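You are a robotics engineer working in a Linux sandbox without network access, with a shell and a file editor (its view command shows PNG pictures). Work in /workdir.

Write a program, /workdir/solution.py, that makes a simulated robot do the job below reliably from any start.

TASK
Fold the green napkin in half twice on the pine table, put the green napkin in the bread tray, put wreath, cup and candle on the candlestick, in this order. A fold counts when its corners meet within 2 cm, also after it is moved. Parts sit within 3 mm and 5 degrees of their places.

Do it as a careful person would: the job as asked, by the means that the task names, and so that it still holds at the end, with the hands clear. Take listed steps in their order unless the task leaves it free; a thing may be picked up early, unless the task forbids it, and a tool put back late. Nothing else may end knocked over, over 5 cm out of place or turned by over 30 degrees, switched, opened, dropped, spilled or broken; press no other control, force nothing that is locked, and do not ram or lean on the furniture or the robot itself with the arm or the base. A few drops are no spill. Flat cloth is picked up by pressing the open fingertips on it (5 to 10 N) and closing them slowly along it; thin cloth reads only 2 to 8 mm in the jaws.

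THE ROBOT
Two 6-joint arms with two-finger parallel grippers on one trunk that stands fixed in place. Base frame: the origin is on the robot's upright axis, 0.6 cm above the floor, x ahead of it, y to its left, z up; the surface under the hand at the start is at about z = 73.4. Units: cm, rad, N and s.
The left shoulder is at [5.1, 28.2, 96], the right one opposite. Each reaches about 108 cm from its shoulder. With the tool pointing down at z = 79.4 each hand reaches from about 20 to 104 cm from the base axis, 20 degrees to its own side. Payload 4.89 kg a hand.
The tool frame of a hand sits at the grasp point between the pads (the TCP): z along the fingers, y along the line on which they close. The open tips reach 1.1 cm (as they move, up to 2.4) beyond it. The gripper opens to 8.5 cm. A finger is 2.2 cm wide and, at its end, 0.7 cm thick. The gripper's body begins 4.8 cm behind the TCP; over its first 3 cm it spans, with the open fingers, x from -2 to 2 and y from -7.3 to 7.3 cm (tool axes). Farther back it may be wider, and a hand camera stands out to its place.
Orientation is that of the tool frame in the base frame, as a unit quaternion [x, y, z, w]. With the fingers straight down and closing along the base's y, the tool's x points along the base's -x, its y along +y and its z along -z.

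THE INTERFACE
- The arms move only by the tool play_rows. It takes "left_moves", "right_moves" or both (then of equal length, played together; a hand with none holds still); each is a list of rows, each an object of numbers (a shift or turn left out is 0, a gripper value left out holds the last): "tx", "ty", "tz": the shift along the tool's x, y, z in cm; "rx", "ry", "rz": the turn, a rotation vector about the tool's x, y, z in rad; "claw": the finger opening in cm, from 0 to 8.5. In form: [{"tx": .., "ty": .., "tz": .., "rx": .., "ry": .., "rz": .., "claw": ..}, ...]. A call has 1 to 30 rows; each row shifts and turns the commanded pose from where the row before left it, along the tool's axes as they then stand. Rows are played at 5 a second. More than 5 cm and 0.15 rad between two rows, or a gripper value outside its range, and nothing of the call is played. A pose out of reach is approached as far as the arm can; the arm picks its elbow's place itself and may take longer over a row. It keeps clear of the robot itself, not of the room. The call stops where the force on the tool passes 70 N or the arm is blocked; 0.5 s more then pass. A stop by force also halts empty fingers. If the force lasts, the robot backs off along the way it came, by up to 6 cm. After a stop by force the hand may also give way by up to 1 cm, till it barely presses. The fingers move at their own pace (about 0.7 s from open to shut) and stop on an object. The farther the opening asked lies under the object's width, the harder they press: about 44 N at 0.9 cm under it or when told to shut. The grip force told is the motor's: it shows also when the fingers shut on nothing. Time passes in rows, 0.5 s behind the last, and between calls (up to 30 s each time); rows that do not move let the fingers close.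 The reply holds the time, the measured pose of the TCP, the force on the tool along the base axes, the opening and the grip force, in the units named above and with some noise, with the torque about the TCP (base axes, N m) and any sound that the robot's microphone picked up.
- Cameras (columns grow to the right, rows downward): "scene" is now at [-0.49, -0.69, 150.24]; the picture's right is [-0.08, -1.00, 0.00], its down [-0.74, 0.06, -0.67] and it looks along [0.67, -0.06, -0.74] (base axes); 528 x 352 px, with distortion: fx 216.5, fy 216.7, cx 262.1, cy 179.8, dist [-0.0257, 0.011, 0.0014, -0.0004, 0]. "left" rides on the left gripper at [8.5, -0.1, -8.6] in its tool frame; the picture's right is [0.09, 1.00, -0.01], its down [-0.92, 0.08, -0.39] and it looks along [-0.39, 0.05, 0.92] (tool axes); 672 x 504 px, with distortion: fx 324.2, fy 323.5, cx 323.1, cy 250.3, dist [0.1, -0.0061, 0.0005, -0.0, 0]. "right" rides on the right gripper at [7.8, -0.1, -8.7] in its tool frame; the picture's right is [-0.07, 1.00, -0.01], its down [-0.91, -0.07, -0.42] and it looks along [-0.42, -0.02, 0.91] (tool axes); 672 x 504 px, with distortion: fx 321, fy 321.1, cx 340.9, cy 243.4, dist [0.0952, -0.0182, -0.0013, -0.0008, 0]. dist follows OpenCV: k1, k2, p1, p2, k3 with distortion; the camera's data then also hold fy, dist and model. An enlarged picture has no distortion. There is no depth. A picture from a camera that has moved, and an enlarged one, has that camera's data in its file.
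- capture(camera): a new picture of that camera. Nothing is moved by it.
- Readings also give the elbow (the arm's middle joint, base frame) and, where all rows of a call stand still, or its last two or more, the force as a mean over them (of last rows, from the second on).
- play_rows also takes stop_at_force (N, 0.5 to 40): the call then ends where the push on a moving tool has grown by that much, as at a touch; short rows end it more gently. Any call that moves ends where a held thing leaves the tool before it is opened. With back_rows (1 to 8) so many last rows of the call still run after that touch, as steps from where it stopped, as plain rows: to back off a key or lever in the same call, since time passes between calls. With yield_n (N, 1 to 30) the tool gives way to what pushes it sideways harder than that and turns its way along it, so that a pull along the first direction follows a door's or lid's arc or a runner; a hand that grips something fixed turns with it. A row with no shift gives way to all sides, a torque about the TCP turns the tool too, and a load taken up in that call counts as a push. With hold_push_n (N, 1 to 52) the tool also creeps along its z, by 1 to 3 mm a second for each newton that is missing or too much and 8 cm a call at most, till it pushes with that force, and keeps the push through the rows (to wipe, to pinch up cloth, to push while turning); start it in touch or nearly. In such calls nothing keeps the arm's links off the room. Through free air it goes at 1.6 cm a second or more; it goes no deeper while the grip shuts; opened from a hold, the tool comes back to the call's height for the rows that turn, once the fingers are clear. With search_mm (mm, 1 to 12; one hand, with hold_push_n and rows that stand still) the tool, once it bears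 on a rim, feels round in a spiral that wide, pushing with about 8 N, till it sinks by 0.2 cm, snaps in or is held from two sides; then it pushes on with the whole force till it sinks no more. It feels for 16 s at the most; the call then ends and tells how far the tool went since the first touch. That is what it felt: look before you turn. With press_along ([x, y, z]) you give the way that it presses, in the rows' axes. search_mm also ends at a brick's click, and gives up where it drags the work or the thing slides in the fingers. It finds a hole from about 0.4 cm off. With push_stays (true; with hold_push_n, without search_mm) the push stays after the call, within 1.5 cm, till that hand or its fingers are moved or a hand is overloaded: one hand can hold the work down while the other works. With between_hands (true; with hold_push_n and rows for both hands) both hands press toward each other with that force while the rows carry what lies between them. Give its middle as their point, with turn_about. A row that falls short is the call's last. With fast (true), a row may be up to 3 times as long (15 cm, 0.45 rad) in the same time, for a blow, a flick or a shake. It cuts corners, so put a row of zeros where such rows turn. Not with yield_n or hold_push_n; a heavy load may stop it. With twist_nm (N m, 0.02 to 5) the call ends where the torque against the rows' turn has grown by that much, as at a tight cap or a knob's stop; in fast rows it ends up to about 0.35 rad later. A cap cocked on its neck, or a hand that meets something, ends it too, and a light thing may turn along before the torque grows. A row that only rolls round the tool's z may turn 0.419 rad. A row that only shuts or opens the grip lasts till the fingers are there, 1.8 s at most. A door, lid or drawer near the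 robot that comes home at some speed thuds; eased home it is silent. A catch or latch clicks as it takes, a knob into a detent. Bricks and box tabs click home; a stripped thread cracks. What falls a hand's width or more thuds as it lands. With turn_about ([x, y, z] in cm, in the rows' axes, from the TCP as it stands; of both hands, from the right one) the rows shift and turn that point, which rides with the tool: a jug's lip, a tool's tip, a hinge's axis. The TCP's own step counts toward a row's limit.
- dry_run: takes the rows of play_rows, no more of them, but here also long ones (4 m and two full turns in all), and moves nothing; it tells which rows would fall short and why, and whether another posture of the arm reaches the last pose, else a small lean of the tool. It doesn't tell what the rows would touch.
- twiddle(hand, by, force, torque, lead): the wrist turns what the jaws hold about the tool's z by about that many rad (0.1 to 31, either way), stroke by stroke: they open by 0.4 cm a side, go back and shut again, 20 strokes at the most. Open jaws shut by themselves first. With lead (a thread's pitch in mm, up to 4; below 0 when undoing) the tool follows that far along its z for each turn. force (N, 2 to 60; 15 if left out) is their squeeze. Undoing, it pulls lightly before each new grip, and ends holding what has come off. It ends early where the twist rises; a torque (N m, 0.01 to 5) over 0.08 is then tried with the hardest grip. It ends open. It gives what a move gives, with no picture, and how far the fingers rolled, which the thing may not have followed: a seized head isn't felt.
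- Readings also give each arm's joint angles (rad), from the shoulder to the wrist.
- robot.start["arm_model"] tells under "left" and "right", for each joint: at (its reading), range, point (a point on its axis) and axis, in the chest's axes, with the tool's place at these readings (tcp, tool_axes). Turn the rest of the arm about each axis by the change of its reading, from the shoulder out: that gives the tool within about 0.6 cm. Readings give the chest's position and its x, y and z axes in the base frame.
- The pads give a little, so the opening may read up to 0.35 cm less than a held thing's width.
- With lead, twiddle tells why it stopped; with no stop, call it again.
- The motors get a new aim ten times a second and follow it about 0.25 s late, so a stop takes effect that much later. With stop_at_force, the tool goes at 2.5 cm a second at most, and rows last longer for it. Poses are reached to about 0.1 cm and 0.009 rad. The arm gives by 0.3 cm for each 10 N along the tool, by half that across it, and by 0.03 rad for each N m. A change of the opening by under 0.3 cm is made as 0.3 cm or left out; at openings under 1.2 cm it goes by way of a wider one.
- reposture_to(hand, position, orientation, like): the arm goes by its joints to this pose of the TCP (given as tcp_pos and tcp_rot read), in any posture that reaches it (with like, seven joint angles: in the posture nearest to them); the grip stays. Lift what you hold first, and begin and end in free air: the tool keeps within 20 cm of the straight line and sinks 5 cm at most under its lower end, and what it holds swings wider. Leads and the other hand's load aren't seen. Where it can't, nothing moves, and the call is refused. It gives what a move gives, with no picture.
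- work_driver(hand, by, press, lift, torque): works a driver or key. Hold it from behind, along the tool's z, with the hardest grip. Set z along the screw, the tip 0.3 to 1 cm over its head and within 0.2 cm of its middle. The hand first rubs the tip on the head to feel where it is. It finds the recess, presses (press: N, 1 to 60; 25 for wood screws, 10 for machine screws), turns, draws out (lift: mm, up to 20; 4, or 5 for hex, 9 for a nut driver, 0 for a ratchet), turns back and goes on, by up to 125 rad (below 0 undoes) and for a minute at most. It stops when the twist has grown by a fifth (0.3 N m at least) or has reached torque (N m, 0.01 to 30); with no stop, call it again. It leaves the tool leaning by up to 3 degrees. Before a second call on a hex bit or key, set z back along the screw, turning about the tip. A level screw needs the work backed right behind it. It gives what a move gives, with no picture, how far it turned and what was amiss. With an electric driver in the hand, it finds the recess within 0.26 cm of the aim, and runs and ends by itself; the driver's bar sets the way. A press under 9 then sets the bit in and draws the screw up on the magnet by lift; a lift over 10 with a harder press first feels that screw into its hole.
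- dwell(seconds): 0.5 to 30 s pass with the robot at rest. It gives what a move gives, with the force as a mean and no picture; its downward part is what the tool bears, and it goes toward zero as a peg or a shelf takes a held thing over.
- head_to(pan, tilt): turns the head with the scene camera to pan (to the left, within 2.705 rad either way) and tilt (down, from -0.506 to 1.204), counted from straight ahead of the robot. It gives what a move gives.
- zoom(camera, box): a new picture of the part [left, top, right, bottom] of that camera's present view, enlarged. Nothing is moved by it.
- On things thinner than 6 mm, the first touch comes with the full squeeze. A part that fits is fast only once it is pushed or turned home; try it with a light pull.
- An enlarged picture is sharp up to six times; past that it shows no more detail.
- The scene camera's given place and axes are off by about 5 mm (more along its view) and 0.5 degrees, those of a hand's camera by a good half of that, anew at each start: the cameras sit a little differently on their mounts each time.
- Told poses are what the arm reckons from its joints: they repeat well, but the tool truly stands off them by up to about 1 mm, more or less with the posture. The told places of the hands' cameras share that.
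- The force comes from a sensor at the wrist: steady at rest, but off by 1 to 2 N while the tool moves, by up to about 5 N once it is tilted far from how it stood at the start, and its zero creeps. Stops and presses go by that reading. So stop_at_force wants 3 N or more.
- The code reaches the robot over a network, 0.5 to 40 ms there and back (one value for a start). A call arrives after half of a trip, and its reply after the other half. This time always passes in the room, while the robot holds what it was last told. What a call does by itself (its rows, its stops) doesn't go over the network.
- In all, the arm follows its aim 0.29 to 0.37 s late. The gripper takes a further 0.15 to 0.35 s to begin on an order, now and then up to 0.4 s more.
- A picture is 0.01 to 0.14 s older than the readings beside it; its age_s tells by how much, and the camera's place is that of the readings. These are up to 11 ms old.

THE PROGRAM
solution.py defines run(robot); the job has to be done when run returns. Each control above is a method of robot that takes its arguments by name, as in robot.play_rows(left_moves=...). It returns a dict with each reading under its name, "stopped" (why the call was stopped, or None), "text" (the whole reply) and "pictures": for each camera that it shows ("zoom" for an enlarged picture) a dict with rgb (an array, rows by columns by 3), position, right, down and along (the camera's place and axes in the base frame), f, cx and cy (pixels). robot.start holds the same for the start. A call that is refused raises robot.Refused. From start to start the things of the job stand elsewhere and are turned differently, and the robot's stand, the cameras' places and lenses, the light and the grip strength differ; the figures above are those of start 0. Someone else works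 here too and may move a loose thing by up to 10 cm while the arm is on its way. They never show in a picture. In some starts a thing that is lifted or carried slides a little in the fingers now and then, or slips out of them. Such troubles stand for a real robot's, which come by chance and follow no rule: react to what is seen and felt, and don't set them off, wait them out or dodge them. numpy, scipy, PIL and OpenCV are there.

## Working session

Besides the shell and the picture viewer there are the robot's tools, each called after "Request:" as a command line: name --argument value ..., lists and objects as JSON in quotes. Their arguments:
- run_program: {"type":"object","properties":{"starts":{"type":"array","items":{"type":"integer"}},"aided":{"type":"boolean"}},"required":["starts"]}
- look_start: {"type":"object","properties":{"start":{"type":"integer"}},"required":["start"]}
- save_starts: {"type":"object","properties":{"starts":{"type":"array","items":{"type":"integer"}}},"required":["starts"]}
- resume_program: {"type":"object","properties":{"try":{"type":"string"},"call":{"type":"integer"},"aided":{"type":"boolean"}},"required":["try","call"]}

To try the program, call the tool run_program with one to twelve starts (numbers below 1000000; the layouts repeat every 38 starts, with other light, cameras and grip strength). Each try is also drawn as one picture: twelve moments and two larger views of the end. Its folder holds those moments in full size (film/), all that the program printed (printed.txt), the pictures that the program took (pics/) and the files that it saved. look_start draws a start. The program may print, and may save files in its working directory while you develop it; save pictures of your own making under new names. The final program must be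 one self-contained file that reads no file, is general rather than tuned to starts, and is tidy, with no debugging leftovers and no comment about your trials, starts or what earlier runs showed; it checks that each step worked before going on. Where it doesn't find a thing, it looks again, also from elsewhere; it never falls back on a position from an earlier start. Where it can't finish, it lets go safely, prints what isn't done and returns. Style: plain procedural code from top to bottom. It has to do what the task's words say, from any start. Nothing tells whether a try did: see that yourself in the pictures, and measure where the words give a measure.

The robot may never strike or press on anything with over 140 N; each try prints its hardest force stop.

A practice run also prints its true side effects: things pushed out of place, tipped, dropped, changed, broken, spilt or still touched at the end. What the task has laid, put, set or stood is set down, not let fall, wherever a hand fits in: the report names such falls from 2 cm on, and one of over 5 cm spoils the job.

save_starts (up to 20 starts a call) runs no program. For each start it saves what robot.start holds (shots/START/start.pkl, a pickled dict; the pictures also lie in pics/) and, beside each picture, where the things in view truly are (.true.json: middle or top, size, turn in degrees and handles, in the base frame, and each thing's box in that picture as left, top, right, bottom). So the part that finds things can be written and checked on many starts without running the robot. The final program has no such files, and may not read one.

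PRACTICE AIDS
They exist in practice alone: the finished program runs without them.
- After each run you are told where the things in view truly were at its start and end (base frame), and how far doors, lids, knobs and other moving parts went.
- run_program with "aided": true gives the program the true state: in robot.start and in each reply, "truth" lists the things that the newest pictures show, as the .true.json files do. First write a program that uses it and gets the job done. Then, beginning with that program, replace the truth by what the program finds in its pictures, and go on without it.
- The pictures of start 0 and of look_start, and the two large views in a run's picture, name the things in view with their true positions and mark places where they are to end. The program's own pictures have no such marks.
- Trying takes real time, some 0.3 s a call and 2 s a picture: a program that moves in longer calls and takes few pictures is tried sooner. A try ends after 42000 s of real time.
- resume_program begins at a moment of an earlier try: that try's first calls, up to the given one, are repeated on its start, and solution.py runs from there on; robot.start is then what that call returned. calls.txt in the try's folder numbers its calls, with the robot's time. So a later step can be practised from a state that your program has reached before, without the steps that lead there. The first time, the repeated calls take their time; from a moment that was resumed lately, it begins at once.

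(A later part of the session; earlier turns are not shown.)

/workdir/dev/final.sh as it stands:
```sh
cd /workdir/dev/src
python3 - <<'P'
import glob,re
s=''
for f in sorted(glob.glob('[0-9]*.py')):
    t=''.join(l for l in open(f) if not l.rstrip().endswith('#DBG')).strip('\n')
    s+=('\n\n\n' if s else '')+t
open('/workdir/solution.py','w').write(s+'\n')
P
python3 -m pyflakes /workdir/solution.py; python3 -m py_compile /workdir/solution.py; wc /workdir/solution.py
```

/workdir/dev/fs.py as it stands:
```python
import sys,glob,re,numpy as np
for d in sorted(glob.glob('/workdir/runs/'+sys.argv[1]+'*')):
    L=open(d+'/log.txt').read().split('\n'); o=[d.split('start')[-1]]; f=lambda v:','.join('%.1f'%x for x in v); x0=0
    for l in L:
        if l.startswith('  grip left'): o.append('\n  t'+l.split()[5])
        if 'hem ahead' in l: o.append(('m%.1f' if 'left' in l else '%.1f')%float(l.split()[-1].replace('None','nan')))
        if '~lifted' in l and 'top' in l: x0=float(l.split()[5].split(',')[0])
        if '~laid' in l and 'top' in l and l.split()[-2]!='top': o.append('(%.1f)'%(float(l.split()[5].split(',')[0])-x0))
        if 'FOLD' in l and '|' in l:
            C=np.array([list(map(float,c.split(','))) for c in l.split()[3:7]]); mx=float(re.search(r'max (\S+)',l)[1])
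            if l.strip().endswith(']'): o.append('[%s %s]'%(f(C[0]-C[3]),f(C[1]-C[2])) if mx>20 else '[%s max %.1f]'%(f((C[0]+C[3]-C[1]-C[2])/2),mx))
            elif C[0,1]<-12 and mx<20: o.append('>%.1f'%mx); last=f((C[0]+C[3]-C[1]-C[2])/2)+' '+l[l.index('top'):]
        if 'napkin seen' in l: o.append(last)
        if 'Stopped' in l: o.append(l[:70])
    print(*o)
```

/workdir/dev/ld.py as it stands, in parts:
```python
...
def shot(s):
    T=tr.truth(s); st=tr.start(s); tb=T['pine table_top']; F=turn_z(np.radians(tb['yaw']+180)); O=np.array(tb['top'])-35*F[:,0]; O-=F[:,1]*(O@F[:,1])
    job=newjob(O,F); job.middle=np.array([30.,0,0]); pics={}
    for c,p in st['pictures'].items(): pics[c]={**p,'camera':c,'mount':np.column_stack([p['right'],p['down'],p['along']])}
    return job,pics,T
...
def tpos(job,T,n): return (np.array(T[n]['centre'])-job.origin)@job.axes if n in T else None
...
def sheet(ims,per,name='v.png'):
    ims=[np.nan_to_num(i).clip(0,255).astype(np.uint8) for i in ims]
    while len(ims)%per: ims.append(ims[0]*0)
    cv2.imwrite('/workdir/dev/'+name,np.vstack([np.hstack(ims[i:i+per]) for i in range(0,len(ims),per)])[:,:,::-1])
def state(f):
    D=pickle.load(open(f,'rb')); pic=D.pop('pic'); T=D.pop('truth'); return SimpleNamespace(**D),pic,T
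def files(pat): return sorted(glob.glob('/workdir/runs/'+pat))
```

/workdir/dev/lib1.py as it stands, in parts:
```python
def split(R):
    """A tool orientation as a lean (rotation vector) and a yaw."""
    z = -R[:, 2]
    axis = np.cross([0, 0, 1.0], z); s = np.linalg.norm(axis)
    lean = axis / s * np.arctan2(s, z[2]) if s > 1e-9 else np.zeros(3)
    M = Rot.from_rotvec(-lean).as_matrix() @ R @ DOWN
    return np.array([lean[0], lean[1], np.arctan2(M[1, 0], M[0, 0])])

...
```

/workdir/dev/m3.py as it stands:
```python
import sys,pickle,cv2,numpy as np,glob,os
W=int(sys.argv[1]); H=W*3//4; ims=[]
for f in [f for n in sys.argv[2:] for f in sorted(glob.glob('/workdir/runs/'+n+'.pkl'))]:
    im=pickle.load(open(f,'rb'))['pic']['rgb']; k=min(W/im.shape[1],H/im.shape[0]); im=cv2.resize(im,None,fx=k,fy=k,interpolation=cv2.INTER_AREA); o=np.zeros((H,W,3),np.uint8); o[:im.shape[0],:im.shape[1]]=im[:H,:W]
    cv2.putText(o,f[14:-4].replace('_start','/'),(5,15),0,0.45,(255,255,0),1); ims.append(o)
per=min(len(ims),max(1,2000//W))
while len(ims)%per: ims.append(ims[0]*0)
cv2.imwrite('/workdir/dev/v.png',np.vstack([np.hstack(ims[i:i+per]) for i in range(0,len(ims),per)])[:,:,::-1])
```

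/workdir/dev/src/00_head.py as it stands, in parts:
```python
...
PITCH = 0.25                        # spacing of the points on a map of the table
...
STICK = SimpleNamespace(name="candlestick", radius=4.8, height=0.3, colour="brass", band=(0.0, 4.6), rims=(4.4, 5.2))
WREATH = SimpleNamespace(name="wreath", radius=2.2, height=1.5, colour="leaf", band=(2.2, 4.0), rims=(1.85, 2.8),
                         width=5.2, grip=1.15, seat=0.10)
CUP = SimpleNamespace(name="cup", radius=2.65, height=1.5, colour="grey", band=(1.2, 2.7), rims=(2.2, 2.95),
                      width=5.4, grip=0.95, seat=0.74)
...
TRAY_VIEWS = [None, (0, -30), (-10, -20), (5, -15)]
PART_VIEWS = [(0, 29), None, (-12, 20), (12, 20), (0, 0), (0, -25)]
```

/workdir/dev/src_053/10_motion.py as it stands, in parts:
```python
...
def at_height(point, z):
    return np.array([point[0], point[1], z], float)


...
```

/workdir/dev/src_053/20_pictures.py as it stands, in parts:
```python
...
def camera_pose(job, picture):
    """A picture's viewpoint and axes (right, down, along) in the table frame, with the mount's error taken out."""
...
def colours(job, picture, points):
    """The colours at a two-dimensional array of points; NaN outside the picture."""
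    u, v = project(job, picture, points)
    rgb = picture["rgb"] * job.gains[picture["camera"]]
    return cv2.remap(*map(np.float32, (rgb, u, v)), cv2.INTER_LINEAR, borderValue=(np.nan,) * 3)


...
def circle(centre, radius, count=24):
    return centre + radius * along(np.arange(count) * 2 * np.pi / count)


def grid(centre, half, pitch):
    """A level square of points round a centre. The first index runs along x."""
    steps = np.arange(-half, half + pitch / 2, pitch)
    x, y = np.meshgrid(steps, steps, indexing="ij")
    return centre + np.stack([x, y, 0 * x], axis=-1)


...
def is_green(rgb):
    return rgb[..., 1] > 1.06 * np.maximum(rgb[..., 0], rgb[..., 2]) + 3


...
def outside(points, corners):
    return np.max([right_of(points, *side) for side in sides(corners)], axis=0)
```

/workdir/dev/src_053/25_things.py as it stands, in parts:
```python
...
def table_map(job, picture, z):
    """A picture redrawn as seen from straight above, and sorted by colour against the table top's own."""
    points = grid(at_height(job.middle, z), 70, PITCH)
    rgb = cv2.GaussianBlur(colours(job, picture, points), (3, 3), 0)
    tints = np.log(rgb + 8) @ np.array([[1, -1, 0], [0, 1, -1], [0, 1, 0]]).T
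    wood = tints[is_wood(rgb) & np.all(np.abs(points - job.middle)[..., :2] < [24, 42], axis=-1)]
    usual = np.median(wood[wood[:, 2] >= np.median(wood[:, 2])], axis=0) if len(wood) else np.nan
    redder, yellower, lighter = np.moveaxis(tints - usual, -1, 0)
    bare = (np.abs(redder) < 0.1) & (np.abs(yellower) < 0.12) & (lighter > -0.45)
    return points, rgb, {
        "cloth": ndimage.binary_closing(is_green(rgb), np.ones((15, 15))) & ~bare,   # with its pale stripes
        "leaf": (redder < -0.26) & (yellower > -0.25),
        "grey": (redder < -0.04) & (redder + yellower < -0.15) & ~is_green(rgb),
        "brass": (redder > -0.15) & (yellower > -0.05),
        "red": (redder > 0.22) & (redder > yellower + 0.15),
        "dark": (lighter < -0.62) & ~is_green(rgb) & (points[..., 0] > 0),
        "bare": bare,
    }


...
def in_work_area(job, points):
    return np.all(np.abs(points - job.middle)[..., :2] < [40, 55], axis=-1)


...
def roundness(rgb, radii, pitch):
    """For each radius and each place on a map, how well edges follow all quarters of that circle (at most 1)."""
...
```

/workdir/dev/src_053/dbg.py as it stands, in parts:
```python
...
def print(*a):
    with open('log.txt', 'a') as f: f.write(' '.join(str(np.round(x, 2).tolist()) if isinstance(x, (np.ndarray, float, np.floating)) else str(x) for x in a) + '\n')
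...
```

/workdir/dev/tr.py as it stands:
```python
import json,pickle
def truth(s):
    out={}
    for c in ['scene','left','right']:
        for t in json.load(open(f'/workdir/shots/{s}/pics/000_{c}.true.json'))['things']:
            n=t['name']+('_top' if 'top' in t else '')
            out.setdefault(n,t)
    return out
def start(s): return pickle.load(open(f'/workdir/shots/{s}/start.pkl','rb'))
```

Request:
run_program --starts '[1952,77,51,1935,1927,1907]' --aided true

```text
start 1952: the program ran to its end; ended at 432 s after 399 calls; force stops 0; side effects: none; picture: runs/056_start1952/film.png
truly, at the start (base frame, cm): green napkin middle [64.3, 5.0, 73.3], its own corners [[43.7, 24.3, 73.3], [45.0, -15.6, 73.3], [84.9, -14.4, 73.3], [83.6, 25.6, 73.3]], 100% lying open; pine table top [74.3, -44.5, 73.3], turned 179.0 degrees; bread tray top [69.8, -31.5, 73.8], turned -99.0 degrees; brass candlestick middle [89.1, 32.9, 77.9], turned -72.0 degrees; leaf wreath middle [59.5, 36.1, 74.0], turned -85.0 degrees; drip cup middle [74.2, 30.2, 74.0], turned -152.0 degrees; red candle middle [47.0, 39.5, 74.6], turned 87.0 degrees; candle rest middle [47.0, 39.8, 73.8], turned -93.0 degrees; bread tray middle [69.8, -31.5, 74.4], turned -99.0 degrees
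truly, at the end (base frame, cm): green napkin middle [69.1, -33.5, 74.6], its own corners [[62.5, -23.8, 75.3], [64.7, -23.4, 75.2], [62.7, -23.4, 75.1], [62.2, -23.8, 75.5]], 24% lying open; pine table top [74.3, -44.5, 73.3], turned 179.0 degrees; bread tray top [69.7, -33.3, 73.8], turned -99.0 degrees; brass candlestick middle [89.1, 32.9, 77.9], turned -72.0 degrees; leaf wreath middle [89.1, 32.8, 74.9], turned -86.0 degrees; drip cup middle [89.1, 33.0, 80.9], turned -153.0 degrees; red candle middle [89.0, 33.0, 87.1], turned -53.0 degrees
truly, parts that move: door lever turns from 0 (shut) to 40 (open) degrees: -0 at the start, -0 to -0 on the way, -0 at the end

start 77: the program ran to its end; ended at 343 s after 366 calls; force stops 0; side effects: none; picture: runs/056_start77/film.png
truly, at the start (base frame, cm): green napkin middle [61.0, -8.6, 73.7], its own corners [[42.1, 12.4, 73.7], [39.9, -27.5, 73.7], [79.9, -29.7, 73.7], [82.1, 10.2, 73.7]], 100% lying open; pine table top [70.7, -58.0, 73.7], turned -179.0 degrees; bread tray top [61.1, -45.1, 74.3], turned -93.0 degrees; brass candlestick middle [86.4, 24.8, 78.4], turned 29.0 degrees; leaf wreath middle [55.1, 27.6, 74.5], turned 87.0 degrees; drip cup middle [59.6, 18.5, 74.5], turned -94.0 degrees; red candle middle [43.2, 25.6, 75.0], turned -42.0 degrees; candle rest middle [42.6, 25.4, 74.2], turned -63.0 degrees; bread tray middle [61.1, -45.1, 74.9], turned -93.0 degrees
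truly, at the end (base frame, cm): green napkin middle [60.2, -44.6, 74.8], its own corners [[53.0, -35.4, 75.0], [53.0, -35.0, 74.9], [52.4, -34.6, 74.9], [52.8, -35.2, 75.1]], 25% lying open; pine table top [70.7, -58.0, 73.7], turned -179.0 degrees; bread tray top [61.1, -45.1, 74.3], turned -93.0 degrees; brass candlestick middle [86.4, 24.8, 78.4], turned 29.0 degrees; leaf wreath middle [86.4, 24.7, 75.4], turned 87.0 degrees; drip cup middle [86.5, 24.8, 81.5], turned -92.0 degrees; red candle middle [86.3, 24.8, 87.7], turned -44.0 degrees
truly, parts that move: door lever turns from 0 (shut) to 40 (open) degrees: -0 at the start, -0 to -0 on the way, -0 at the end

start 51: the program ran to its end; ended at 228 s after 260 calls; force stops 0; side effects: none; picture: runs/056_start51/film.png
truly, at the start (base frame, cm): green napkin middle [77.2, 5.5, 73.2], its own corners [[55.3, 23.5, 73.2], [59.2, -16.3, 73.2], [99.0, -12.5, 73.2], [95.2, 27.3, 73.2]], 100% lying open; pine table top [85.3, -43.6, 73.2], turned -176.0 degrees; bread tray top [76.9, -29.5, 73.8], turned -85.0 degrees; brass candlestick middle [88.4, 36.5, 77.8], turned 124.0 degrees; leaf wreath middle [64.1, 41.2, 73.9], turned -77.0 degrees; drip cup middle [65.7, 32.6, 73.9], turned -111.0 degrees; red candle middle [49.5, 36.2, 74.5], turned 89.0 degrees; candle rest middle [49.5, 36.6, 73.7], turned -91.0 degrees; bread tray middle [76.9, -29.5, 74.4], turned -85.0 degrees
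truly, at the end (base frame, cm): green napkin middle [76.6, -29.4, 74.5], its own corners [[67.9, -22.3, 74.2], [67.9, -21.5, 73.8], [67.6, -21.6, 73.8], [67.3, -22.2, 74.6]], 24% lying open; pine table top [85.3, -43.6, 73.2], turned -176.0 degrees; bread tray top [76.9, -29.5, 73.8], turned -85.0 degrees; brass candlestick middle [94.5, 44.0, 77.8], turned 124.0 degrees; leaf wreath middle [64.1, 41.2, 73.9], turned -77.0 degrees; drip cup middle [65.7, 32.6, 73.9], turned -111.0 degrees; red candle middle [49.5, 36.2, 74.5], turned 89.0 degrees
truly, parts that move: door lever turns from 0 (shut) to 40 (open) degrees: -0 at the start, -0 to -0 on the way, -0 at the end

start 1935: the program ran to its end; ended at 392 s after 357 calls; force stops 0; side effects: none; picture: runs/056_start1935/film.png
truly, at the start (base frame, cm): green napkin middle [68.0, -6.0, 75.0], its own corners [[49.8, 15.7, 75.0], [46.4, -24.2, 75.0], [86.2, -27.6, 75.0], [89.7, 12.2, 75.0]], 100% lying open; pine table top [72.2, -56.2, 75.0], turned 174.0 degrees; bread tray top [65.0, -42.2, 75.6], turned -101.0 degrees; brass candlestick middle [92.9, 25.0, 79.6], turned 5.0 degrees; leaf wreath middle [67.2, 29.7, 75.7], turned -84.0 degrees; drip cup middle [77.2, 20.7, 75.7], turned -85.0 degrees; red candle middle [55.8, 28.0, 76.3], turned 77.0 degrees; candle rest middle [55.9, 28.3, 75.5], turned -103.0 degrees; bread tray middle [65.0, -42.2, 76.3], turned -101.0 degrees
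truly, at the end (base frame, cm): green napkin middle [64.5, -43.8, 76.6], its own corners [[58.1, -34.2, 77.0], [58.3, -34.1, 76.9], [58.3, -33.7, 76.9], [57.8, -33.9, 77.0]], 24% lying open; pine table top [72.2, -56.2, 75.0], turned 174.0 degrees; bread tray top [64.9, -43.8, 75.6], turned -100.0 degrees; brass candlestick middle [92.9, 25.0, 79.6], turned 5.0 degrees; leaf wreath middle [93.0, 25.0, 76.6], turned -85.0 degrees; drip cup middle [92.9, 25.1, 82.6], turned -85.0 degrees; red candle middle [92.9, 25.0, 88.8], turned -58.0 degrees; candle rest middle [55.9, 28.3, 75.5], turned -103.0 degrees
truly, parts that move: door lever turns from 0 (shut) to 40 (open) degrees: -0 at the start, -0 to -0 on the way, -0 at the end

start 1927: the program ran to its end; ended at 364 s after 368 calls; force stops 0; side effects: none; picture: runs/056_start1927/film.png
truly, at the start (base frame, cm): green napkin middle [61.3, -5.6, 74.1], its own corners [[44.1, 16.9, 74.1], [38.9, -22.8, 74.1], [78.6, -28.0, 74.1], [83.7, 11.7, 74.1]], 100% lying open; pine table top [63.4, -56.2, 74.0], turned 174.0 degrees; bread tray top [59.0, -41.9, 74.6], turned -107.0 degrees; brass candlestick middle [77.8, 24.6, 79.0], turned -59.0 degrees; leaf wreath middle [56.4, 29.4, 74.8], turned 4.0 degrees; drip cup middle [61.4, 18.7, 74.8], turned -102.0 degrees; red candle middle [43.8, 26.2, 75.4], turned -115.0 degrees; candle rest middle [44.3, 25.5, 74.6], turned -164.0 degrees; bread tray middle [59.0, -41.9, 75.2], turned -107.0 degrees
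truly, at the end (base frame, cm): green napkin middle [58.5, -42.1, 75.1], its own corners [[53.3, -31.6, 76.3], [53.0, -30.7, 74.6], [52.8, -30.8, 74.6], [52.6, -32.0, 76.8]], 25% lying open; pine table top [63.4, -56.2, 74.0], turned 174.0 degrees; bread tray top [59.0, -41.9, 74.6], turned -107.0 degrees; brass candlestick middle [78.4, 24.6, 79.0], turned -60.0 degrees; leaf wreath middle [78.5, 24.4, 75.8], turned 2.0 degrees; drip cup middle [78.5, 24.5, 82.1], turned -96.0 degrees; red candle middle [78.4, 24.6, 88.6], turned -58.0 degrees
truly, parts that move: door lever turns from 0 (shut) to 40 (open) degrees: -0 at the start, -0 to -0 on the way, -0 at the end

start 1907: the program ran to its end; ended at 410 s after 379 calls; force stops 0; side effects: none; picture: runs/056_start1907/film.png
truly, at the start (base frame, cm): green napkin middle [69.4, 1.2, 73.8], its own corners [[50.2, 21.9, 73.8], [48.6, -18.1, 73.8], [88.6, -19.6, 73.8], [90.1, 20.4, 73.8]], 100% lying open; pine table top [78.8, -48.8, 73.8], turned 177.0 degrees; bread tray top [64.5, -33.3, 74.3], turned -92.0 degrees; brass candlestick middle [87.5, 32.9, 78.6], turned 81.0 degrees; leaf wreath middle [70.1, 36.6, 74.5], turned -77.0 degrees; drip cup middle [65.9, 27.6, 74.5], turned -22.0 degrees; red candle middle [55.2, 32.1, 75.1], turned -169.0 degrees; candle rest middle [55.8, 31.6, 74.3], turned -26.0 degrees; bread tray middle [64.5, -33.3, 75.0], turned -92.0 degrees
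truly, at the end (base frame, cm): green napkin middle [62.9, -35.2, 74.8], its own corners [[55.6, -25.9, 74.8], [55.2, -26.0, 74.7], [54.9, -25.7, 74.4], [54.9, -25.9, 74.9]], 25% lying open; pine table top [78.8, -48.8, 73.8], turned 177.0 degrees; bread tray top [64.3, -35.0, 74.3], turned -92.0 degrees; brass candlestick middle [87.5, 32.9, 78.6], turned 81.0 degrees; leaf wreath middle [87.6, 32.9, 75.5], turned -77.0 degrees; drip cup middle [87.6, 32.9, 81.6], turned -22.0 degrees; red candle middle [87.5, 33.0, 88.0], turned -64.0 degrees
truly, parts that move: door lever turns from 0 (shut) to 40 (open) degrees: -0 at the start, -0 to -0 on the way, -0 at the end
```

```bash
cd /workdir/dev && python3 fs.py 056; tail -32 ../runs/056_start51/log.txt | cut -c1-220; for s in 1952 77 1935 1927 1907; do echo == $s; grep -E "candlestick seen|  foot|RESULT wreath|not seen|no circles" ../runs/056_start$s/log.txt | cut -c1-120; done; grep -E "FOLD|laid|in tray|tray seen|closed|at edge" ../runs/056_start1927/log.txt | tail -14 | cut -c1-200
```

```text
1907 
  t-0.5 m-0.2 0.1 (0.3) [-0.9,-0.6,0.1 -0.5,0.7,0.0] 
  t-0.4 m-0.7 0.0 (-0.4) [0.4,-0.7,0.1 max 1.1] >0.8 >0.8 0.2,-0.0,0.3 top 4.1
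1927 
  t-0.7 m0.3 0.2 (0.8) [-0.4,-0.4,0.0 -0.1,0.4,0.0] 
  t-0.7 m0.2 1.4 (0.2) m0.2 1.4 (1.2) [-0.8,-0.4,0.2 max 1.2] >2.6 >2.6 0.2,-1.0,1.9 top 4.7
1935 
  t-0.4 m0.5 0.4 (0.8) m0.4 0.3 (1.0) m0.4 0.3 (1.4) [-0.4,-0.3,0.6 -0.4,0.8,0.0] 
  t-0.4 m-0.7 -0.3 (-0.3) [0.1,-0.3,0.1 max 0.9] >0.6 >0.6 -0.3,-0.2,0.1 top 3.9
1952 
  t-0.7 m0.1 0.6 (1.0) m0.1 0.6 (1.4) [0.0,-0.8,0.8 -1.3,0.1,0.0] 
  t-0.7 m-0.3 -0.9 (0.6) [-0.2,1.2,0.1 max 2.4] >2.6 >2.5 -1.3,-0.4,0.3 top 3.0
51 
  t-0.4 m0.4 0.5 (0.9) m0.4 0.4 (1.3) m0.4 0.5 (1.6) [-0.4,-0.6,0.1 -0.1,0.8,0.1] 
  t-0.6 m0.5 0.4 (0.8) m0.5 0.4 (1.2) [-0.7,-0.3,0.1 max 1.2] >1.3 >1.2 -0.2,-0.7,0.6 top 5.2 Stopped because the wreath was not found. Not done: wreath on the cand
77 
  t-0.7 m-0.2 -0.1 (0.4) [-0.1,-0.4,0.1 -0.5,0.6,0.1] 
  t-0.7 m-0.5 -0.2 (-0.4) [0.1,-0.3,0.2 max 0.8] >1.0 >1.0 0.2,-0.5,0.2 top 4.4
t 194.4 FOLD 19.3,-27.7,1.1 19.3,-26.9,0.7 19.0,-27.0,0.7 18.7,-27.6,1.5 | pairs 0.7 0.3 max 1.22 top 5.2
  t 194.4 napkin seen off [0.29, -0.12]
  no circles candlestick 0.3
  not seen candlestick (0, 29)
  t 207.2 candlestick seen off [-0.06, -0.09] 4.68 0.72 0.6
  leaves 0.02
  not seen wreath (0, 29)
  not seen wreath None
  not seen wreath (-12, 20)
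  not seen wreath (12, 20)
  not seen wreath (0, 0)
  not seen wreath (0, -25)
Stopped because the wreath was not found. Not done: wreath on the candlestick, cup on the candlestick, candle in the candlestick.
Traceback (most recent call last):
  File "solution.py", line 1389, in run
    steps[0][1](job)
    ~~~~~~~~~~~^^^^^
  File "solution.py", line 1175, in put_wreath
    job.wreathed = fit_ring(job, WREATH)
                   ~~~~~~~~^^^^^^^^^^^^^
  File "solution.py", line 1147, in fit_ring
    lowered = pick_ring(job, ring) and centre_ring(job, ring) and lower_ring(job, ring)
              ~~~~~~~~~^^^^^^^^^^^
  File "solution.py", line 1098, in pick_ring
    place, _, heading = locate(job, ring)
                        ~~~~~~^^^^^^^^^^^
  File "solution.py", line 1047, in locate
    place = search(job, thing.name, PART_VIEWS[max(attempt - 1, 0):], find_round_thing, thing)
  File "solution.py", line 452, in search
    raise RuntimeError(f"the {name} was not found")
RuntimeError: the wreath was not found

== 1952
  t 305.4 candlestick seen off [-0.05, -0.05] 4.68 0.64 0.6
  foot 0.3
  t 342.0 candlestick seen off [-0.09, -0.02] 1.64 0.89 0.6
  t 342.0 RESULT wreath [0.2, 0.1] bottom/s 0.1 tilt 0 s 9.3
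  foot 0.4
  t 358.9 candlestick seen off [-0.14, -0.04] 1.64 0.92 0.6
  t 358.9 RESULT wreath [0.0, -0.1] bottom/s 0.1 tilt 0 s 9.3
== 77
  t 192.9 candlestick seen off [-0.01, -0.04] 4.74 0.59 0.6
  foot 0.45
  t 227.5 candlestick seen off [-0.03, -0.08] 1.64 0.89 0.6
  t 227.5 RESULT wreath [-0.0, -0.1] bottom/s 0.11 tilt 0 s 9.4
  foot 0.44
  t 260.1 candlestick seen off [-0.03, -0.08] 1.64 0.89 0.6
== 1935
  t 282.9 candlestick seen off [-0.05, 0.01] 4.68 0.69 0.6
  foot 0.51
  t 317.1 candlestick seen off [-0.07, -0.01] 1.64 0.89 0.6
  t 317.1 RESULT wreath [0.1, 0.01] bottom/s 0.1 tilt 0 s 9.4
== 1927
  t 199.9 candlestick seen off [-0.06, -0.12] 4.96 0.88 0.6
  foot 0.49
  t 238.0 candlestick seen off [-0.1, -0.07] 1.68 0.88 0.6
  t 238.0 RESULT wreath [0.2, 0.02] bottom/s 0.1 tilt 0 s 9.8
  foot 0.51
  t 256.7 candlestick seen off [-0.1, -0.09] 1.68 0.93 0.6
  t 256.7 RESULT wreath [0.02, -0.2] bottom/s 0.1 tilt 0 s 9.8
  foot 0.46
  t 312.2 candlestick seen off [-0.11, -0.01] 1.42 0.87 0.6
== 1907
  t 293.6 candlestick seen off [0.12, -0.14] 4.79 0.72 0.6
  not seen wreath (0, 29)
  foot 0.48
  t 334.2 candlestick seen off [0.07, -0.12] 1.64 0.87 0.6
  t 334.2 RESULT wreath [0.1, 0.01] bottom/s 0.09 tilt 0 s 9.6
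t 117.0 ~closed -0.7,12.7 36.9,12.6 37.4,12.8 -0.9,12.9 top 2.9 0.15 0.15
t 127.0 ~laid 26.7,13.0 28.2,13.6 28.4,13.8 27.0,13.0 top 3.5 0.0
t 128.4 ~laid 27.6,12.8 29.1,13.4 29.4,13.7 27.9,12.9 top 3.6 0.81
t 131.2 FOLD 28.5,12.9,0.2 29.0,13.4,0.1 29.4,13.7,0.1 28.2,13.3,0.3 | pairs 0.5 0.4 max 1.25 top 2.5
t 141.2 FOLD 28.6,12.9,0.2 29.1,13.4,0.1 29.4,13.7,0.1 28.3,13.3,0.4 | pairs 0.5 0.4 max 1.18 top 2.1 [0.13, -0.19, -0.17, -0.09]
  in tray (array([29.3, 10.8, 16.4, 34.8]), array([19.3, 18.9]))
t 161.9 at edge -2.1,2.7 -2.7,2.8 -3.1,2.8 -2.1,2.2 top 2.1 1
t 171.7 closed -1.4,2.7 -1.8,2.8 -1.7,2.9 -1.5,2.2 top 3.4 0.2
  t 181.1 tray seen off [-0.16, -0.49] True [27.5, 27.5]
  bare in tray 0.0
t 190.2 ~laid 22.8,-27.0 22.7,-26.4 22.8,-26.5 22.2,-27.1 top 6.1
t 192.8 FOLD 22.7,-26.0,2.3 22.3,-25.1,0.6 22.1,-25.3,0.6 22.0,-26.5,2.8 | pairs 0.9 0.2 max 2.59 top 4.7
  in tray (array([-2.3, -3.2, -2.1, -2.9]), array([21.9, 20.1]))
t 196.4 FOLD 22.7,-26.0,2.3 22.3,-25.1,0.6 22.1,-25.3,0.6 22.0,-26.5,2.8 | pairs 0.9 0.2 max 2.59 top 4.7
```

```bash
cd /workdir/dev && ls ../runs/056_start51 | tail -22 | tr '\n' ' '; cat > t32.py <<'P'
from ld import *
def parts(job,pic,thing):
    points, rgb, masks = table_map(job, pic, thing.height)
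    distance = np.linalg.norm(grid(np.zeros(3), 5, PITCH), axis=-1)
    band = (distance >= thing.band[0]) & (distance <= thing.band[1])
    r = roundness(rgb, thing.radius * np.array([0.93, 1, 1.07]), PITCH).max(axis=0)
    ok=(in_work_area(job, points) & (outside(points, job.napkin) > 1))
    if thing is not STICK: ok&=np.linalg.norm((points - job.socket)[..., :2], axis=-1) > 3
    return points,r*ok,fftconvolve(masks[thing.colour], band / band.sum(), "same"),rgb,masks
if __name__=='__main__':
  ims=[]
  for f in files('056_start51/*locate*')[-6:]+files('056_start1907/*locate*')[1:3]:
    job,pic,T=state(f); w=tpos(job,T,'leaf wreath')
    pts,r,c,rgb,masks=parts(job,pic,WREATH); near=np.linalg.norm((pts-w)[...,:2],axis=-1)<1.4
    print(f[14:],r[near].max(),c[near].max(),(r*c)[near].max(),(r*c)[~near].max(),job.gains)
    i,j=np.unravel_index(np.linalg.norm((pts-w)[...,:2],axis=-1).argmin(),r.shape)
    ims+=[cv2.resize(pic['rgb'],(480,360))]
  sheet(ims,4)
P
python3 t32.py
```

```text
077_tray_has_moved_scene.pkl 078_put_in_tray_scene.pkl 079_napkin_in_tray_scene.pkl 080_put_in_tray_scene.pkl 081_locate_left.pkl 082_locate_left.pkl 083_locate_scene.pkl 084_locate_left.pkl 085_wreath_offset_left.pkl 086_locate_left.pkl 087_locate_scene.pkl 088_locate_left.pkl 089_locate_left.pkl 090_locate_left.pkl 091_locate_right.pkl calls.txt film film.png log.txt pics printed.txt solution.py 056_start51/086_locate_left.pkl 0.6008905187388626 0.47841726618705055 0.2820727075374877 0.1137537003670178 {'scene': array([1.02, 1.  , 1.17]), 'left': array([1.1 , 1.  , 1.19]), 'right': array([1.04, 1.  , 1.28])}
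056_start51/087_locate_scene.pkl 0.7427917448155623 0.34172661870503607 0.1694435155170075 0.08789127863746662 {'scene': array([1.02, 1.  , 1.17]), 'left': array([1.1 , 1.  , 1.19]), 'right': array([1.04, 1.  , 1.28])}
056_start51/088_locate_left.pkl 4.725396227089895e-09 5.122274160385132e-17 3.7201613463108445e-25 0.000163502692201751 {'scene': array([1.02, 1.  , 1.17]), 'left': array([1.1 , 1.  , 1.19]), 'right': array([1.04, 1.  , 1.28])}
056_start51/089_locate_left.pkl -1.4718342100650261e-09 5.82076609134674e-17 3.6495549311160854e-25 0.002043493604806285 {'scene': array([1.02, 1.  , 1.17]), 'left': array([1.1 , 1.  , 1.19]), 'right': array([1.04, 1.  , 1.28])}
056_start51/090_locate_left.pkl -1.1465648153130559e-09 6.51925802230835e-17 6.518436046917267e-25 3.882560891300754e-17 {'scene': array([1.02, 1.  , 1.17]), 'left': array([1.1 , 1.  , 1.19]), 'right': array([1.04, 1.  , 1.28])}
056_start51/091_locate_right.pkl 3.4840899054700003e-09 0.02517985611510803 1.43622443075111e-11 0.0029245257989843837 {'scene': array([1.02, 1.  , 1.17]), 'left': array([1.1 , 1.  , 1.19]), 'right': array([1.04, 1.  , 1.28])}
056_start1907/084_locate_left.pkl 0.42628877654741393 0.5701438848920866 0.22847851692649168 0.161036558572725 {'scene': array([0.98, 1.  , 0.9 ]), 'left': array([1.08, 1.  , 0.93]), 'right': array([0.98, 1.  , 0.91])}
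056_start1907/085_locate_scene.pkl 0.7725023652585654 0.7338129496402881 0.4516655480055119 0.09485675848493635 {'scene': array([0.98, 1.  , 0.9 ]), 'left': array([1.08, 1.  , 0.93]), 'right': array([0.98, 1.  , 0.91])}
```

View /workdir/dev/v.png

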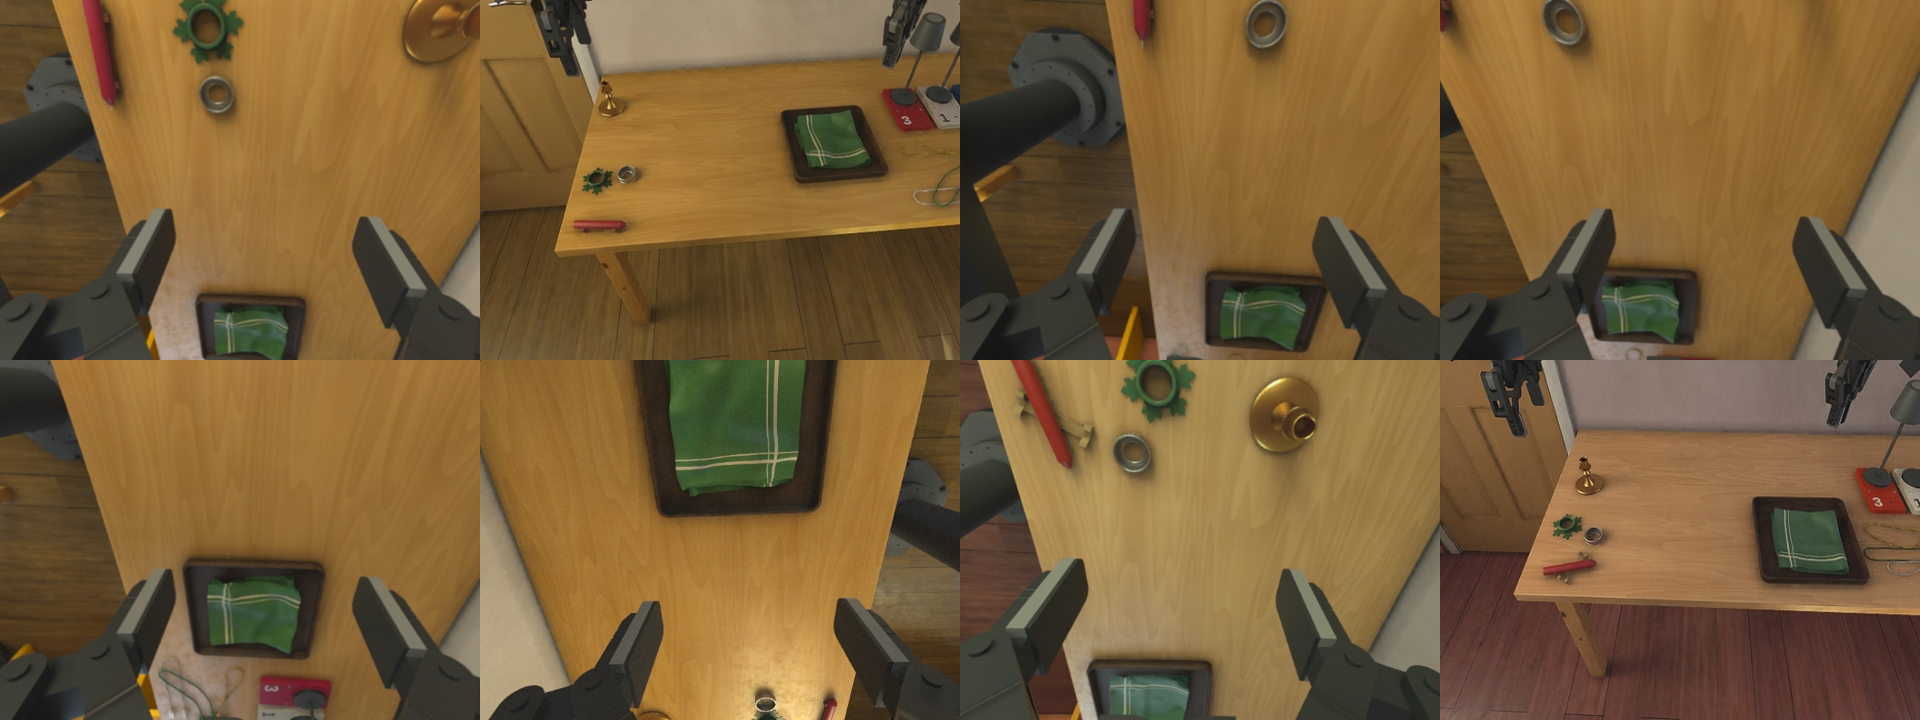

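```bash
cd /workdir/dev && cat > t33.py <<'P'
from ld import *
from multiprocessing import Pool
cv2.setNumThreads(1)
def one(f):
    job,pic,T=state(f)
    if 'brass candlestick' not in T or not hasattr(job,'gains'): return []
    if camera_pose(job,pic)[0][2]<38: return []
    s=tpos(job,T,'brass candlestick'); out=[]
    for thing,name in ((WREATH,'leaf wreath'),(CUP,'drip cup'),(STICK,'brass candlestick')):
        w=tpos(job,T,name)
        if w is None: continue
        if np.linalg.norm((s-tpos(job,T,name if thing is not STICK else 'leaf wreath'))[:2])<1: continue
        points, rgb, masks = table_map(job, pic, thing.height)
        if not np.isfinite(colours(job,pic,circle(at_height(w,1),thing.band[1])[None])).all(): continue
        distance = np.linalg.norm(grid(np.zeros(3), 5, PITCH), axis=-1)
        band = (distance >= thing.band[0]) & (distance <= thing.band[1])
        r = roundness(rgb, thing.radius * np.array([0.93, 1, 1.07]), PITCH).max(axis=0)
        ok=(in_work_area(job, points) & (outside(points, job.napkin) > 1))
        if thing is not STICK: ok&=np.linalg.norm((points - s)[..., :2], axis=-1) > 3
        d=np.linalg.norm((points-w)[...,:2],axis=-1)
        ms={'':masks[thing.colour]}
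        if thing is WREATH: ms.update({'+or':masks['leaf']|is_green(rgb),'+green':is_green(rgb)})
        for k,m in ms.items():
            sc=r*ok*fftconvolve(m, band / band.sum(), "same")
            out.append((thing.name+k,pic['camera'],sc[d<1.4].max(),sc[d>4].max(),f[14:-4]))
    return out
F=[]
for d in files('04*')+files('05[56]*'):
    F+=sorted(glob.glob(d+'/*_locate_*.pkl'))+sorted(glob.glob(d+'/*napkin_in_tray_scene.pkl'))[-1:]
with Pool(4) as p: R=sum(p.map(one,F),[])
for key in sorted({r[:2] for r in R}):
    X=sorted([r for r in R if r[:2]==key],key=lambda r:r[2])
    print(key,len(X),'true low',[(round(float(r[2]),2),r[4].split('/')[0]) for r in X[:4]],'median',round(float(X[len(X)//2][2]),2),'false high',np.sort([r[3] for r in X])[-3:])
P
time python3 t33.py
```

```text
('candlestick', 'left') 35 true low [(0.31, '042_start51'), (0.37, '042_start61'), (0.4, '042_start69'), (0.4, '044_start75')] median 0.52 false high [0.22 0.27 0.27]
('candlestick', 'scene') 54 true low [(0.31, '044_start77'), (0.32, '056_start77'), (0.36, '042_start61'), (0.4, '041_start59')] median 0.57 false high [0.27 0.28 0.31]
('cup', 'left') 72 true low [(0.44, '044_start82'), (0.45, '044_start82'), (0.46, '044_start82'), (0.47, '044_start82')] median 0.72 false high [0.3  0.31 0.35]
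('cup', 'right') 1 true low [(0.68, '056_start51')] median 0.68 false high [0.23]
('cup', 'scene') 54 true low [(0.3, '048_start1914'), (0.34, '055_start1914'), (0.37, '048_start1919'), (0.37, '041_start41')] median 0.51 false high [0.42 0.48 0.5 ]
('wreath', 'left') 31 true low [(0.44, '044_start68'), (0.46, '042_start68'), (0.48, '044_start88'), (0.5, '044_start88')] median 0.56 false high [0.05 0.05 0.1 ]
('wreath', 'scene') 54 true low [(0.07, '048_start1903'), (0.13, '042_start51'), (0.16, '056_start51'), (0.17, '056_start51')] median 0.46 false high [0.28 0.29 0.29]
('wreath+green', 'left') 31 true low [(0.42, '041_start54'), (0.42, '041_start48'), (0.43, '044_start88'), (0.43, '041_start48')] median 0.47 false high [0.02 0.03 0.04]
('wreath+green', 'scene') 54 true low [(0.17, '048_start1919'), (0.2, '056_start51'), (0.2, '041_start54'), (0.2, '056_start51')] median 0.34 false high [0.25 0.27 0.29]
('wreath+or', 'left') 31 true low [(0.48, '044_start88'), (0.5, '044_start88'), (0.52, '056_start1952'), (0.52, '041_start59')] median 0.56 false high [0.05 0.05 0.1 ]
('wreath+or', 'scene') 54 true low [(0.29, '056_start51'), (0.3, '042_start51'), (0.31, '056_start51'), (0.32, '056_start51')] median 0.46 false high [0.28 0.29 0.3 ]
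real	0m45.591s
user	1m20.749s
sys	0m5.265s
```

```bash
cd /workdir/dev && ls ../runs/056_start1927 | sed -n 62,80p | tr '\n' ' '; python3 m3.py 660 '056_start1927/*tray_has_moved*' "056_start1927/$(ls ../runs/056_start1927 | grep put_in_tray | tail -1 | sed 's/.pkl//')" "056_start1952/$(ls ../runs/056_start1952 | grep put_in_tray | tail -1 | sed 's/.pkl//')"
```

```text
062_put_in_tray_scene.pkl 063_napkin_in_tray_scene.pkl 064_put_in_tray_scene.pkl 065_put_in_tray_scene.pkl 066_track_outline_scene.pkl 067_track_outline_left.pkl 068_track_outline_right.pkl 069_track_outline_scene.pkl 070_track_outline_left.pkl 071_track_outline_right.pkl 072_track_outline_scene.pkl 073_track_outline_left.pkl 074_track_outline_right.pkl 075_lay_in_tray_scene.pkl 076_tray_has_moved_scene.pkl 077_put_in_tray_scene.pkl 078_napkin_in_tray_scene.pkl 079_put_in_tray_scene.pkl 080_locate_left.pkl 
```

View /workdir/dev/v.png

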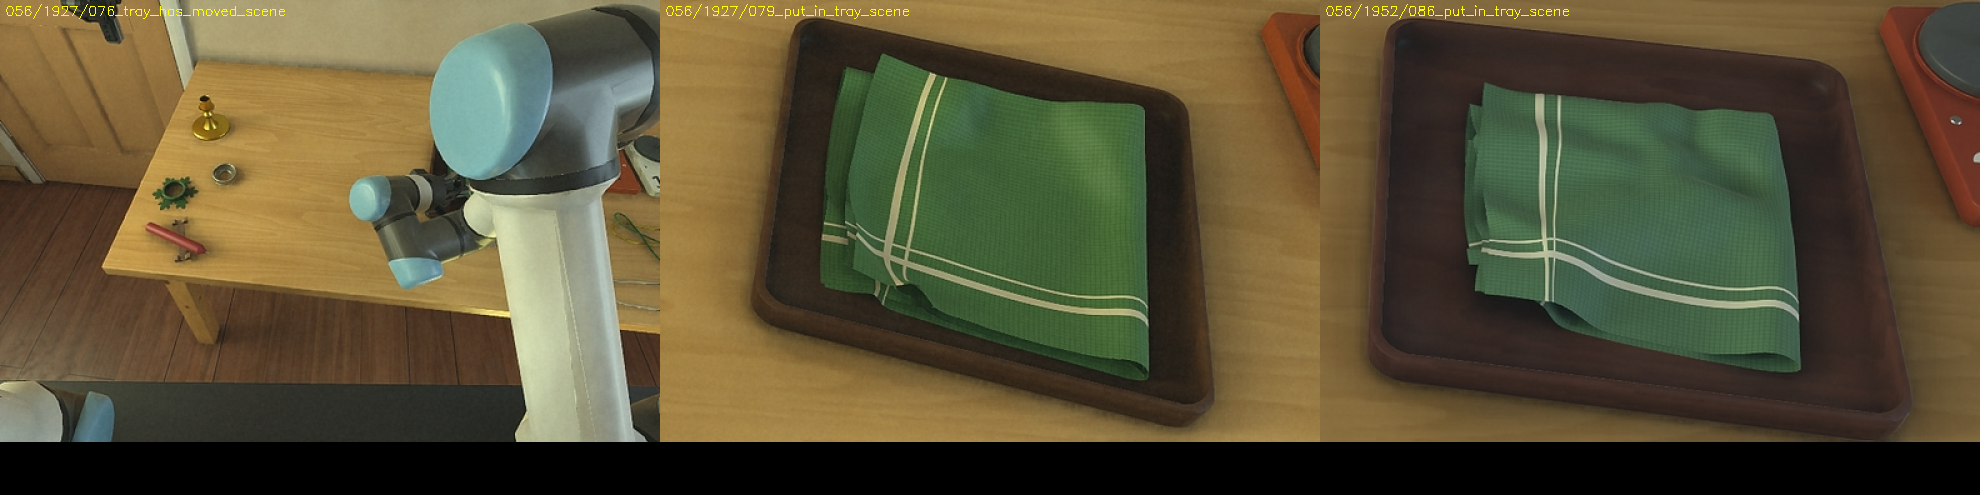

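```bash
cd /workdir/dev && python3 - <<'P'
def sub(p,a,b):
    s=open(p).read()
    if b in s and a not in s: return
    assert s.count(a)==1,(a,s.count(a)); open(p,'w').write(s.replace(a,b))
sub('src/25_things.py','"leaf": (redder < -0.26) & (yellower > -0.25),','"leaf": (redder < -0.26) & (yellower > -0.25) | is_green(rgb),')
sub('src/00_head.py','PART_VIEWS = [(0, 29), None, (-12, 20), (12, 20), (0, 0), (0, -25)]','PART_VIEWS = [(0, 33), None, (-12, 36), (12, 36), (0, 15), (0, -25)]')
P
sh final.sh 2>/dev/null; python3 lint.py; python3 t31.py | tail -2; python3 - <<'P'
import sys; sys.path.insert(0,'/workdir/dev')
from ld import *
R=[]
for s in range(38):
    try: job,pics,T=shot(s)
    except Exception as e: continue
    n=tpos(job,T,'green napkin'); 
    R.append([v for k in ('brass candlestick','leaf wreath','drip cup','red candle') for v in (tpos(job,T,k)[0]-28,tpos(job,T,k)[1]-n[1])]+([*(tpos(job,T,'door lever')-[28,n[1],0])] if 'door lever' in T else [np.nan]*3))
R=np.array(R); print(len(R)); print(np.nanmin(R,0)); print(np.nanmax(R,0))
P
```

```text
 1339  7956 62455 /workdir/solution.py
unused top {'run'}
0 32 min [0.31 0.2  0.   0.09 0.31 0.27] max [0.7  0.48 0.01 0.55 0.7  0.66] ok [(32, 0), (0, 25), (16, 16)]
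1 51 min [0.03 0.07 0.16 0.17 0.18 0.23] max [0.23 0.31 0.6  0.45 0.83 0.63] ok [(0, 1), (31, 1), (36, 9)]
38
[  3.38  16.93 -13.02  26.04 -11.31  23.52 -24.16  27.06  43.82  60.12  28.  ]
[29.56 39.94  6.31 39.84 13.03 39.49 -9.81 34.94 45.46 62.38 28.1 ]
```

```bash
cd /workdir/dev && cat > t34.py <<'P'
from ld import *
from multiprocessing import Pool
cv2.setNumThreads(1)
def one(a):
    f,png,ref=a
    job,pic,T=state(f)
    if 'brass candlestick' not in T or not hasattr(job,'gains'): return []
    if png: pic={**state(ref)[1],'rgb':cv2.imread(png)[:,:,::-1]}
    if camera_pose(job,pic)[0][2]<38: return []
    s=tpos(job,T,'brass candlestick')
    if np.linalg.norm((s-tpos(job,T,'leaf wreath'))[:2])>1: return []
    cup=bool(np.linalg.norm((s-tpos(job,T,'drip cup'))[:2])<1); out=[]
    distance = np.linalg.norm(grid(np.zeros(3), 5, PITCH), axis=-1)
    for name,z,b,rough in (('old',0.3,(0,4.6),0),('leaf',1.4,(2.2,4.6),1),('leaf5',1.4,(3,5),1)):
        points, rgb, masks = table_map(job, pic, z)
        band=(distance>=b[0])&(distance<=b[1])
        sc=fftconvolve(masks['leaf'], band / band.sum(), "same")*(in_work_area(job, points) & (outside(points, job.napkin) > 1))
        if not rough: sc*=roundness(rgb, 4.8 * np.array([0.93, 1, 1.07]), PITCH).max(axis=0)
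        d=np.linalg.norm((points-s)[...,:2],axis=-1)
        out.append((name,pic['camera'],cup,sc[d<4].max(),sc[d>8].max(),d.ravel()[(sc*(d<4)).argmax()]))
    return out
F=[]
for d in files('04[1-4]*')+files('056*'):
    F+=[(f,None,None) for f in sorted(glob.glob(d+'/*_locate_left.pkl')+glob.glob(d+'/*_pick_candle_left.pkl'))]
    K=sorted(glob.glob(d+'/*_scene.pkl')); G=sorted(glob.glob(d+'/pics/*_scene.png')); ref=[k for k in K if 'napkin_in_tray' in k]
    F+=[(k,g,ref[-1]) for k,g in zip(K[::-1],G[::-1]) if 'cup_is_seated' in k]
with Pool(4) as p: R=sum(p.map(one,F),[])
for key in sorted({r[:3] for r in R}):
    X=np.array([r[3:] for r in R if r[:3]==key])
    print(key,len(X),'true',np.percentile(X[:,0],[0,10,50]),'false max',X[:,1].max().round(2),'err',np.percentile(X[:,2],[50,90,100]))
P
python3 t34.py
```

```text
('leaf', 'left', False) 34 true [0.44 0.44 0.48] false max 0.89 err [0.5  0.65 0.84]
('leaf', 'left', True) 28 true [0.39 0.39 0.43] false max 0.8 err [0.53 0.75 0.91]
('leaf', 'scene', False) 12 true [0. 0. 0.] false max 1.0 err [3.89 3.97 3.99]
('leaf', 'scene', True) 29 true [0. 0. 0.] false max 1.0 err [3.32 3.96 3.99]
('leaf5', 'left', False) 34 true [0.35 0.35 0.38] false max 0.89 err [1.59 1.85 2.22]
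('leaf5', 'left', True) 28 true [0.33 0.34 0.36] false max 0.8 err [1.68 1.94 1.99]
('leaf5', 'scene', False) 12 true [0. 0. 0.] false max 1.0 err [3.28 3.9  3.94]
('leaf5', 'scene', True) 29 true [0. 0. 0.] false max 1.0 err [3.72 3.98 4.  ]
('old', 'left', False) 34 true [0.11 0.16 0.21] false max 0.05 err [0.67 1.29 1.42]
('old', 'left', True) 28 true [0.06 0.09 0.11] false max 0.05 err [1.35 1.82 3.3 ]
('old', 'scene', False) 12 true [0. 0. 0.] false max 0.49 err [3.72 3.88 3.97]
('old', 'scene', True) 29 true [0. 0. 0.] false max 0.48 err [3.48 3.87 3.98]
```

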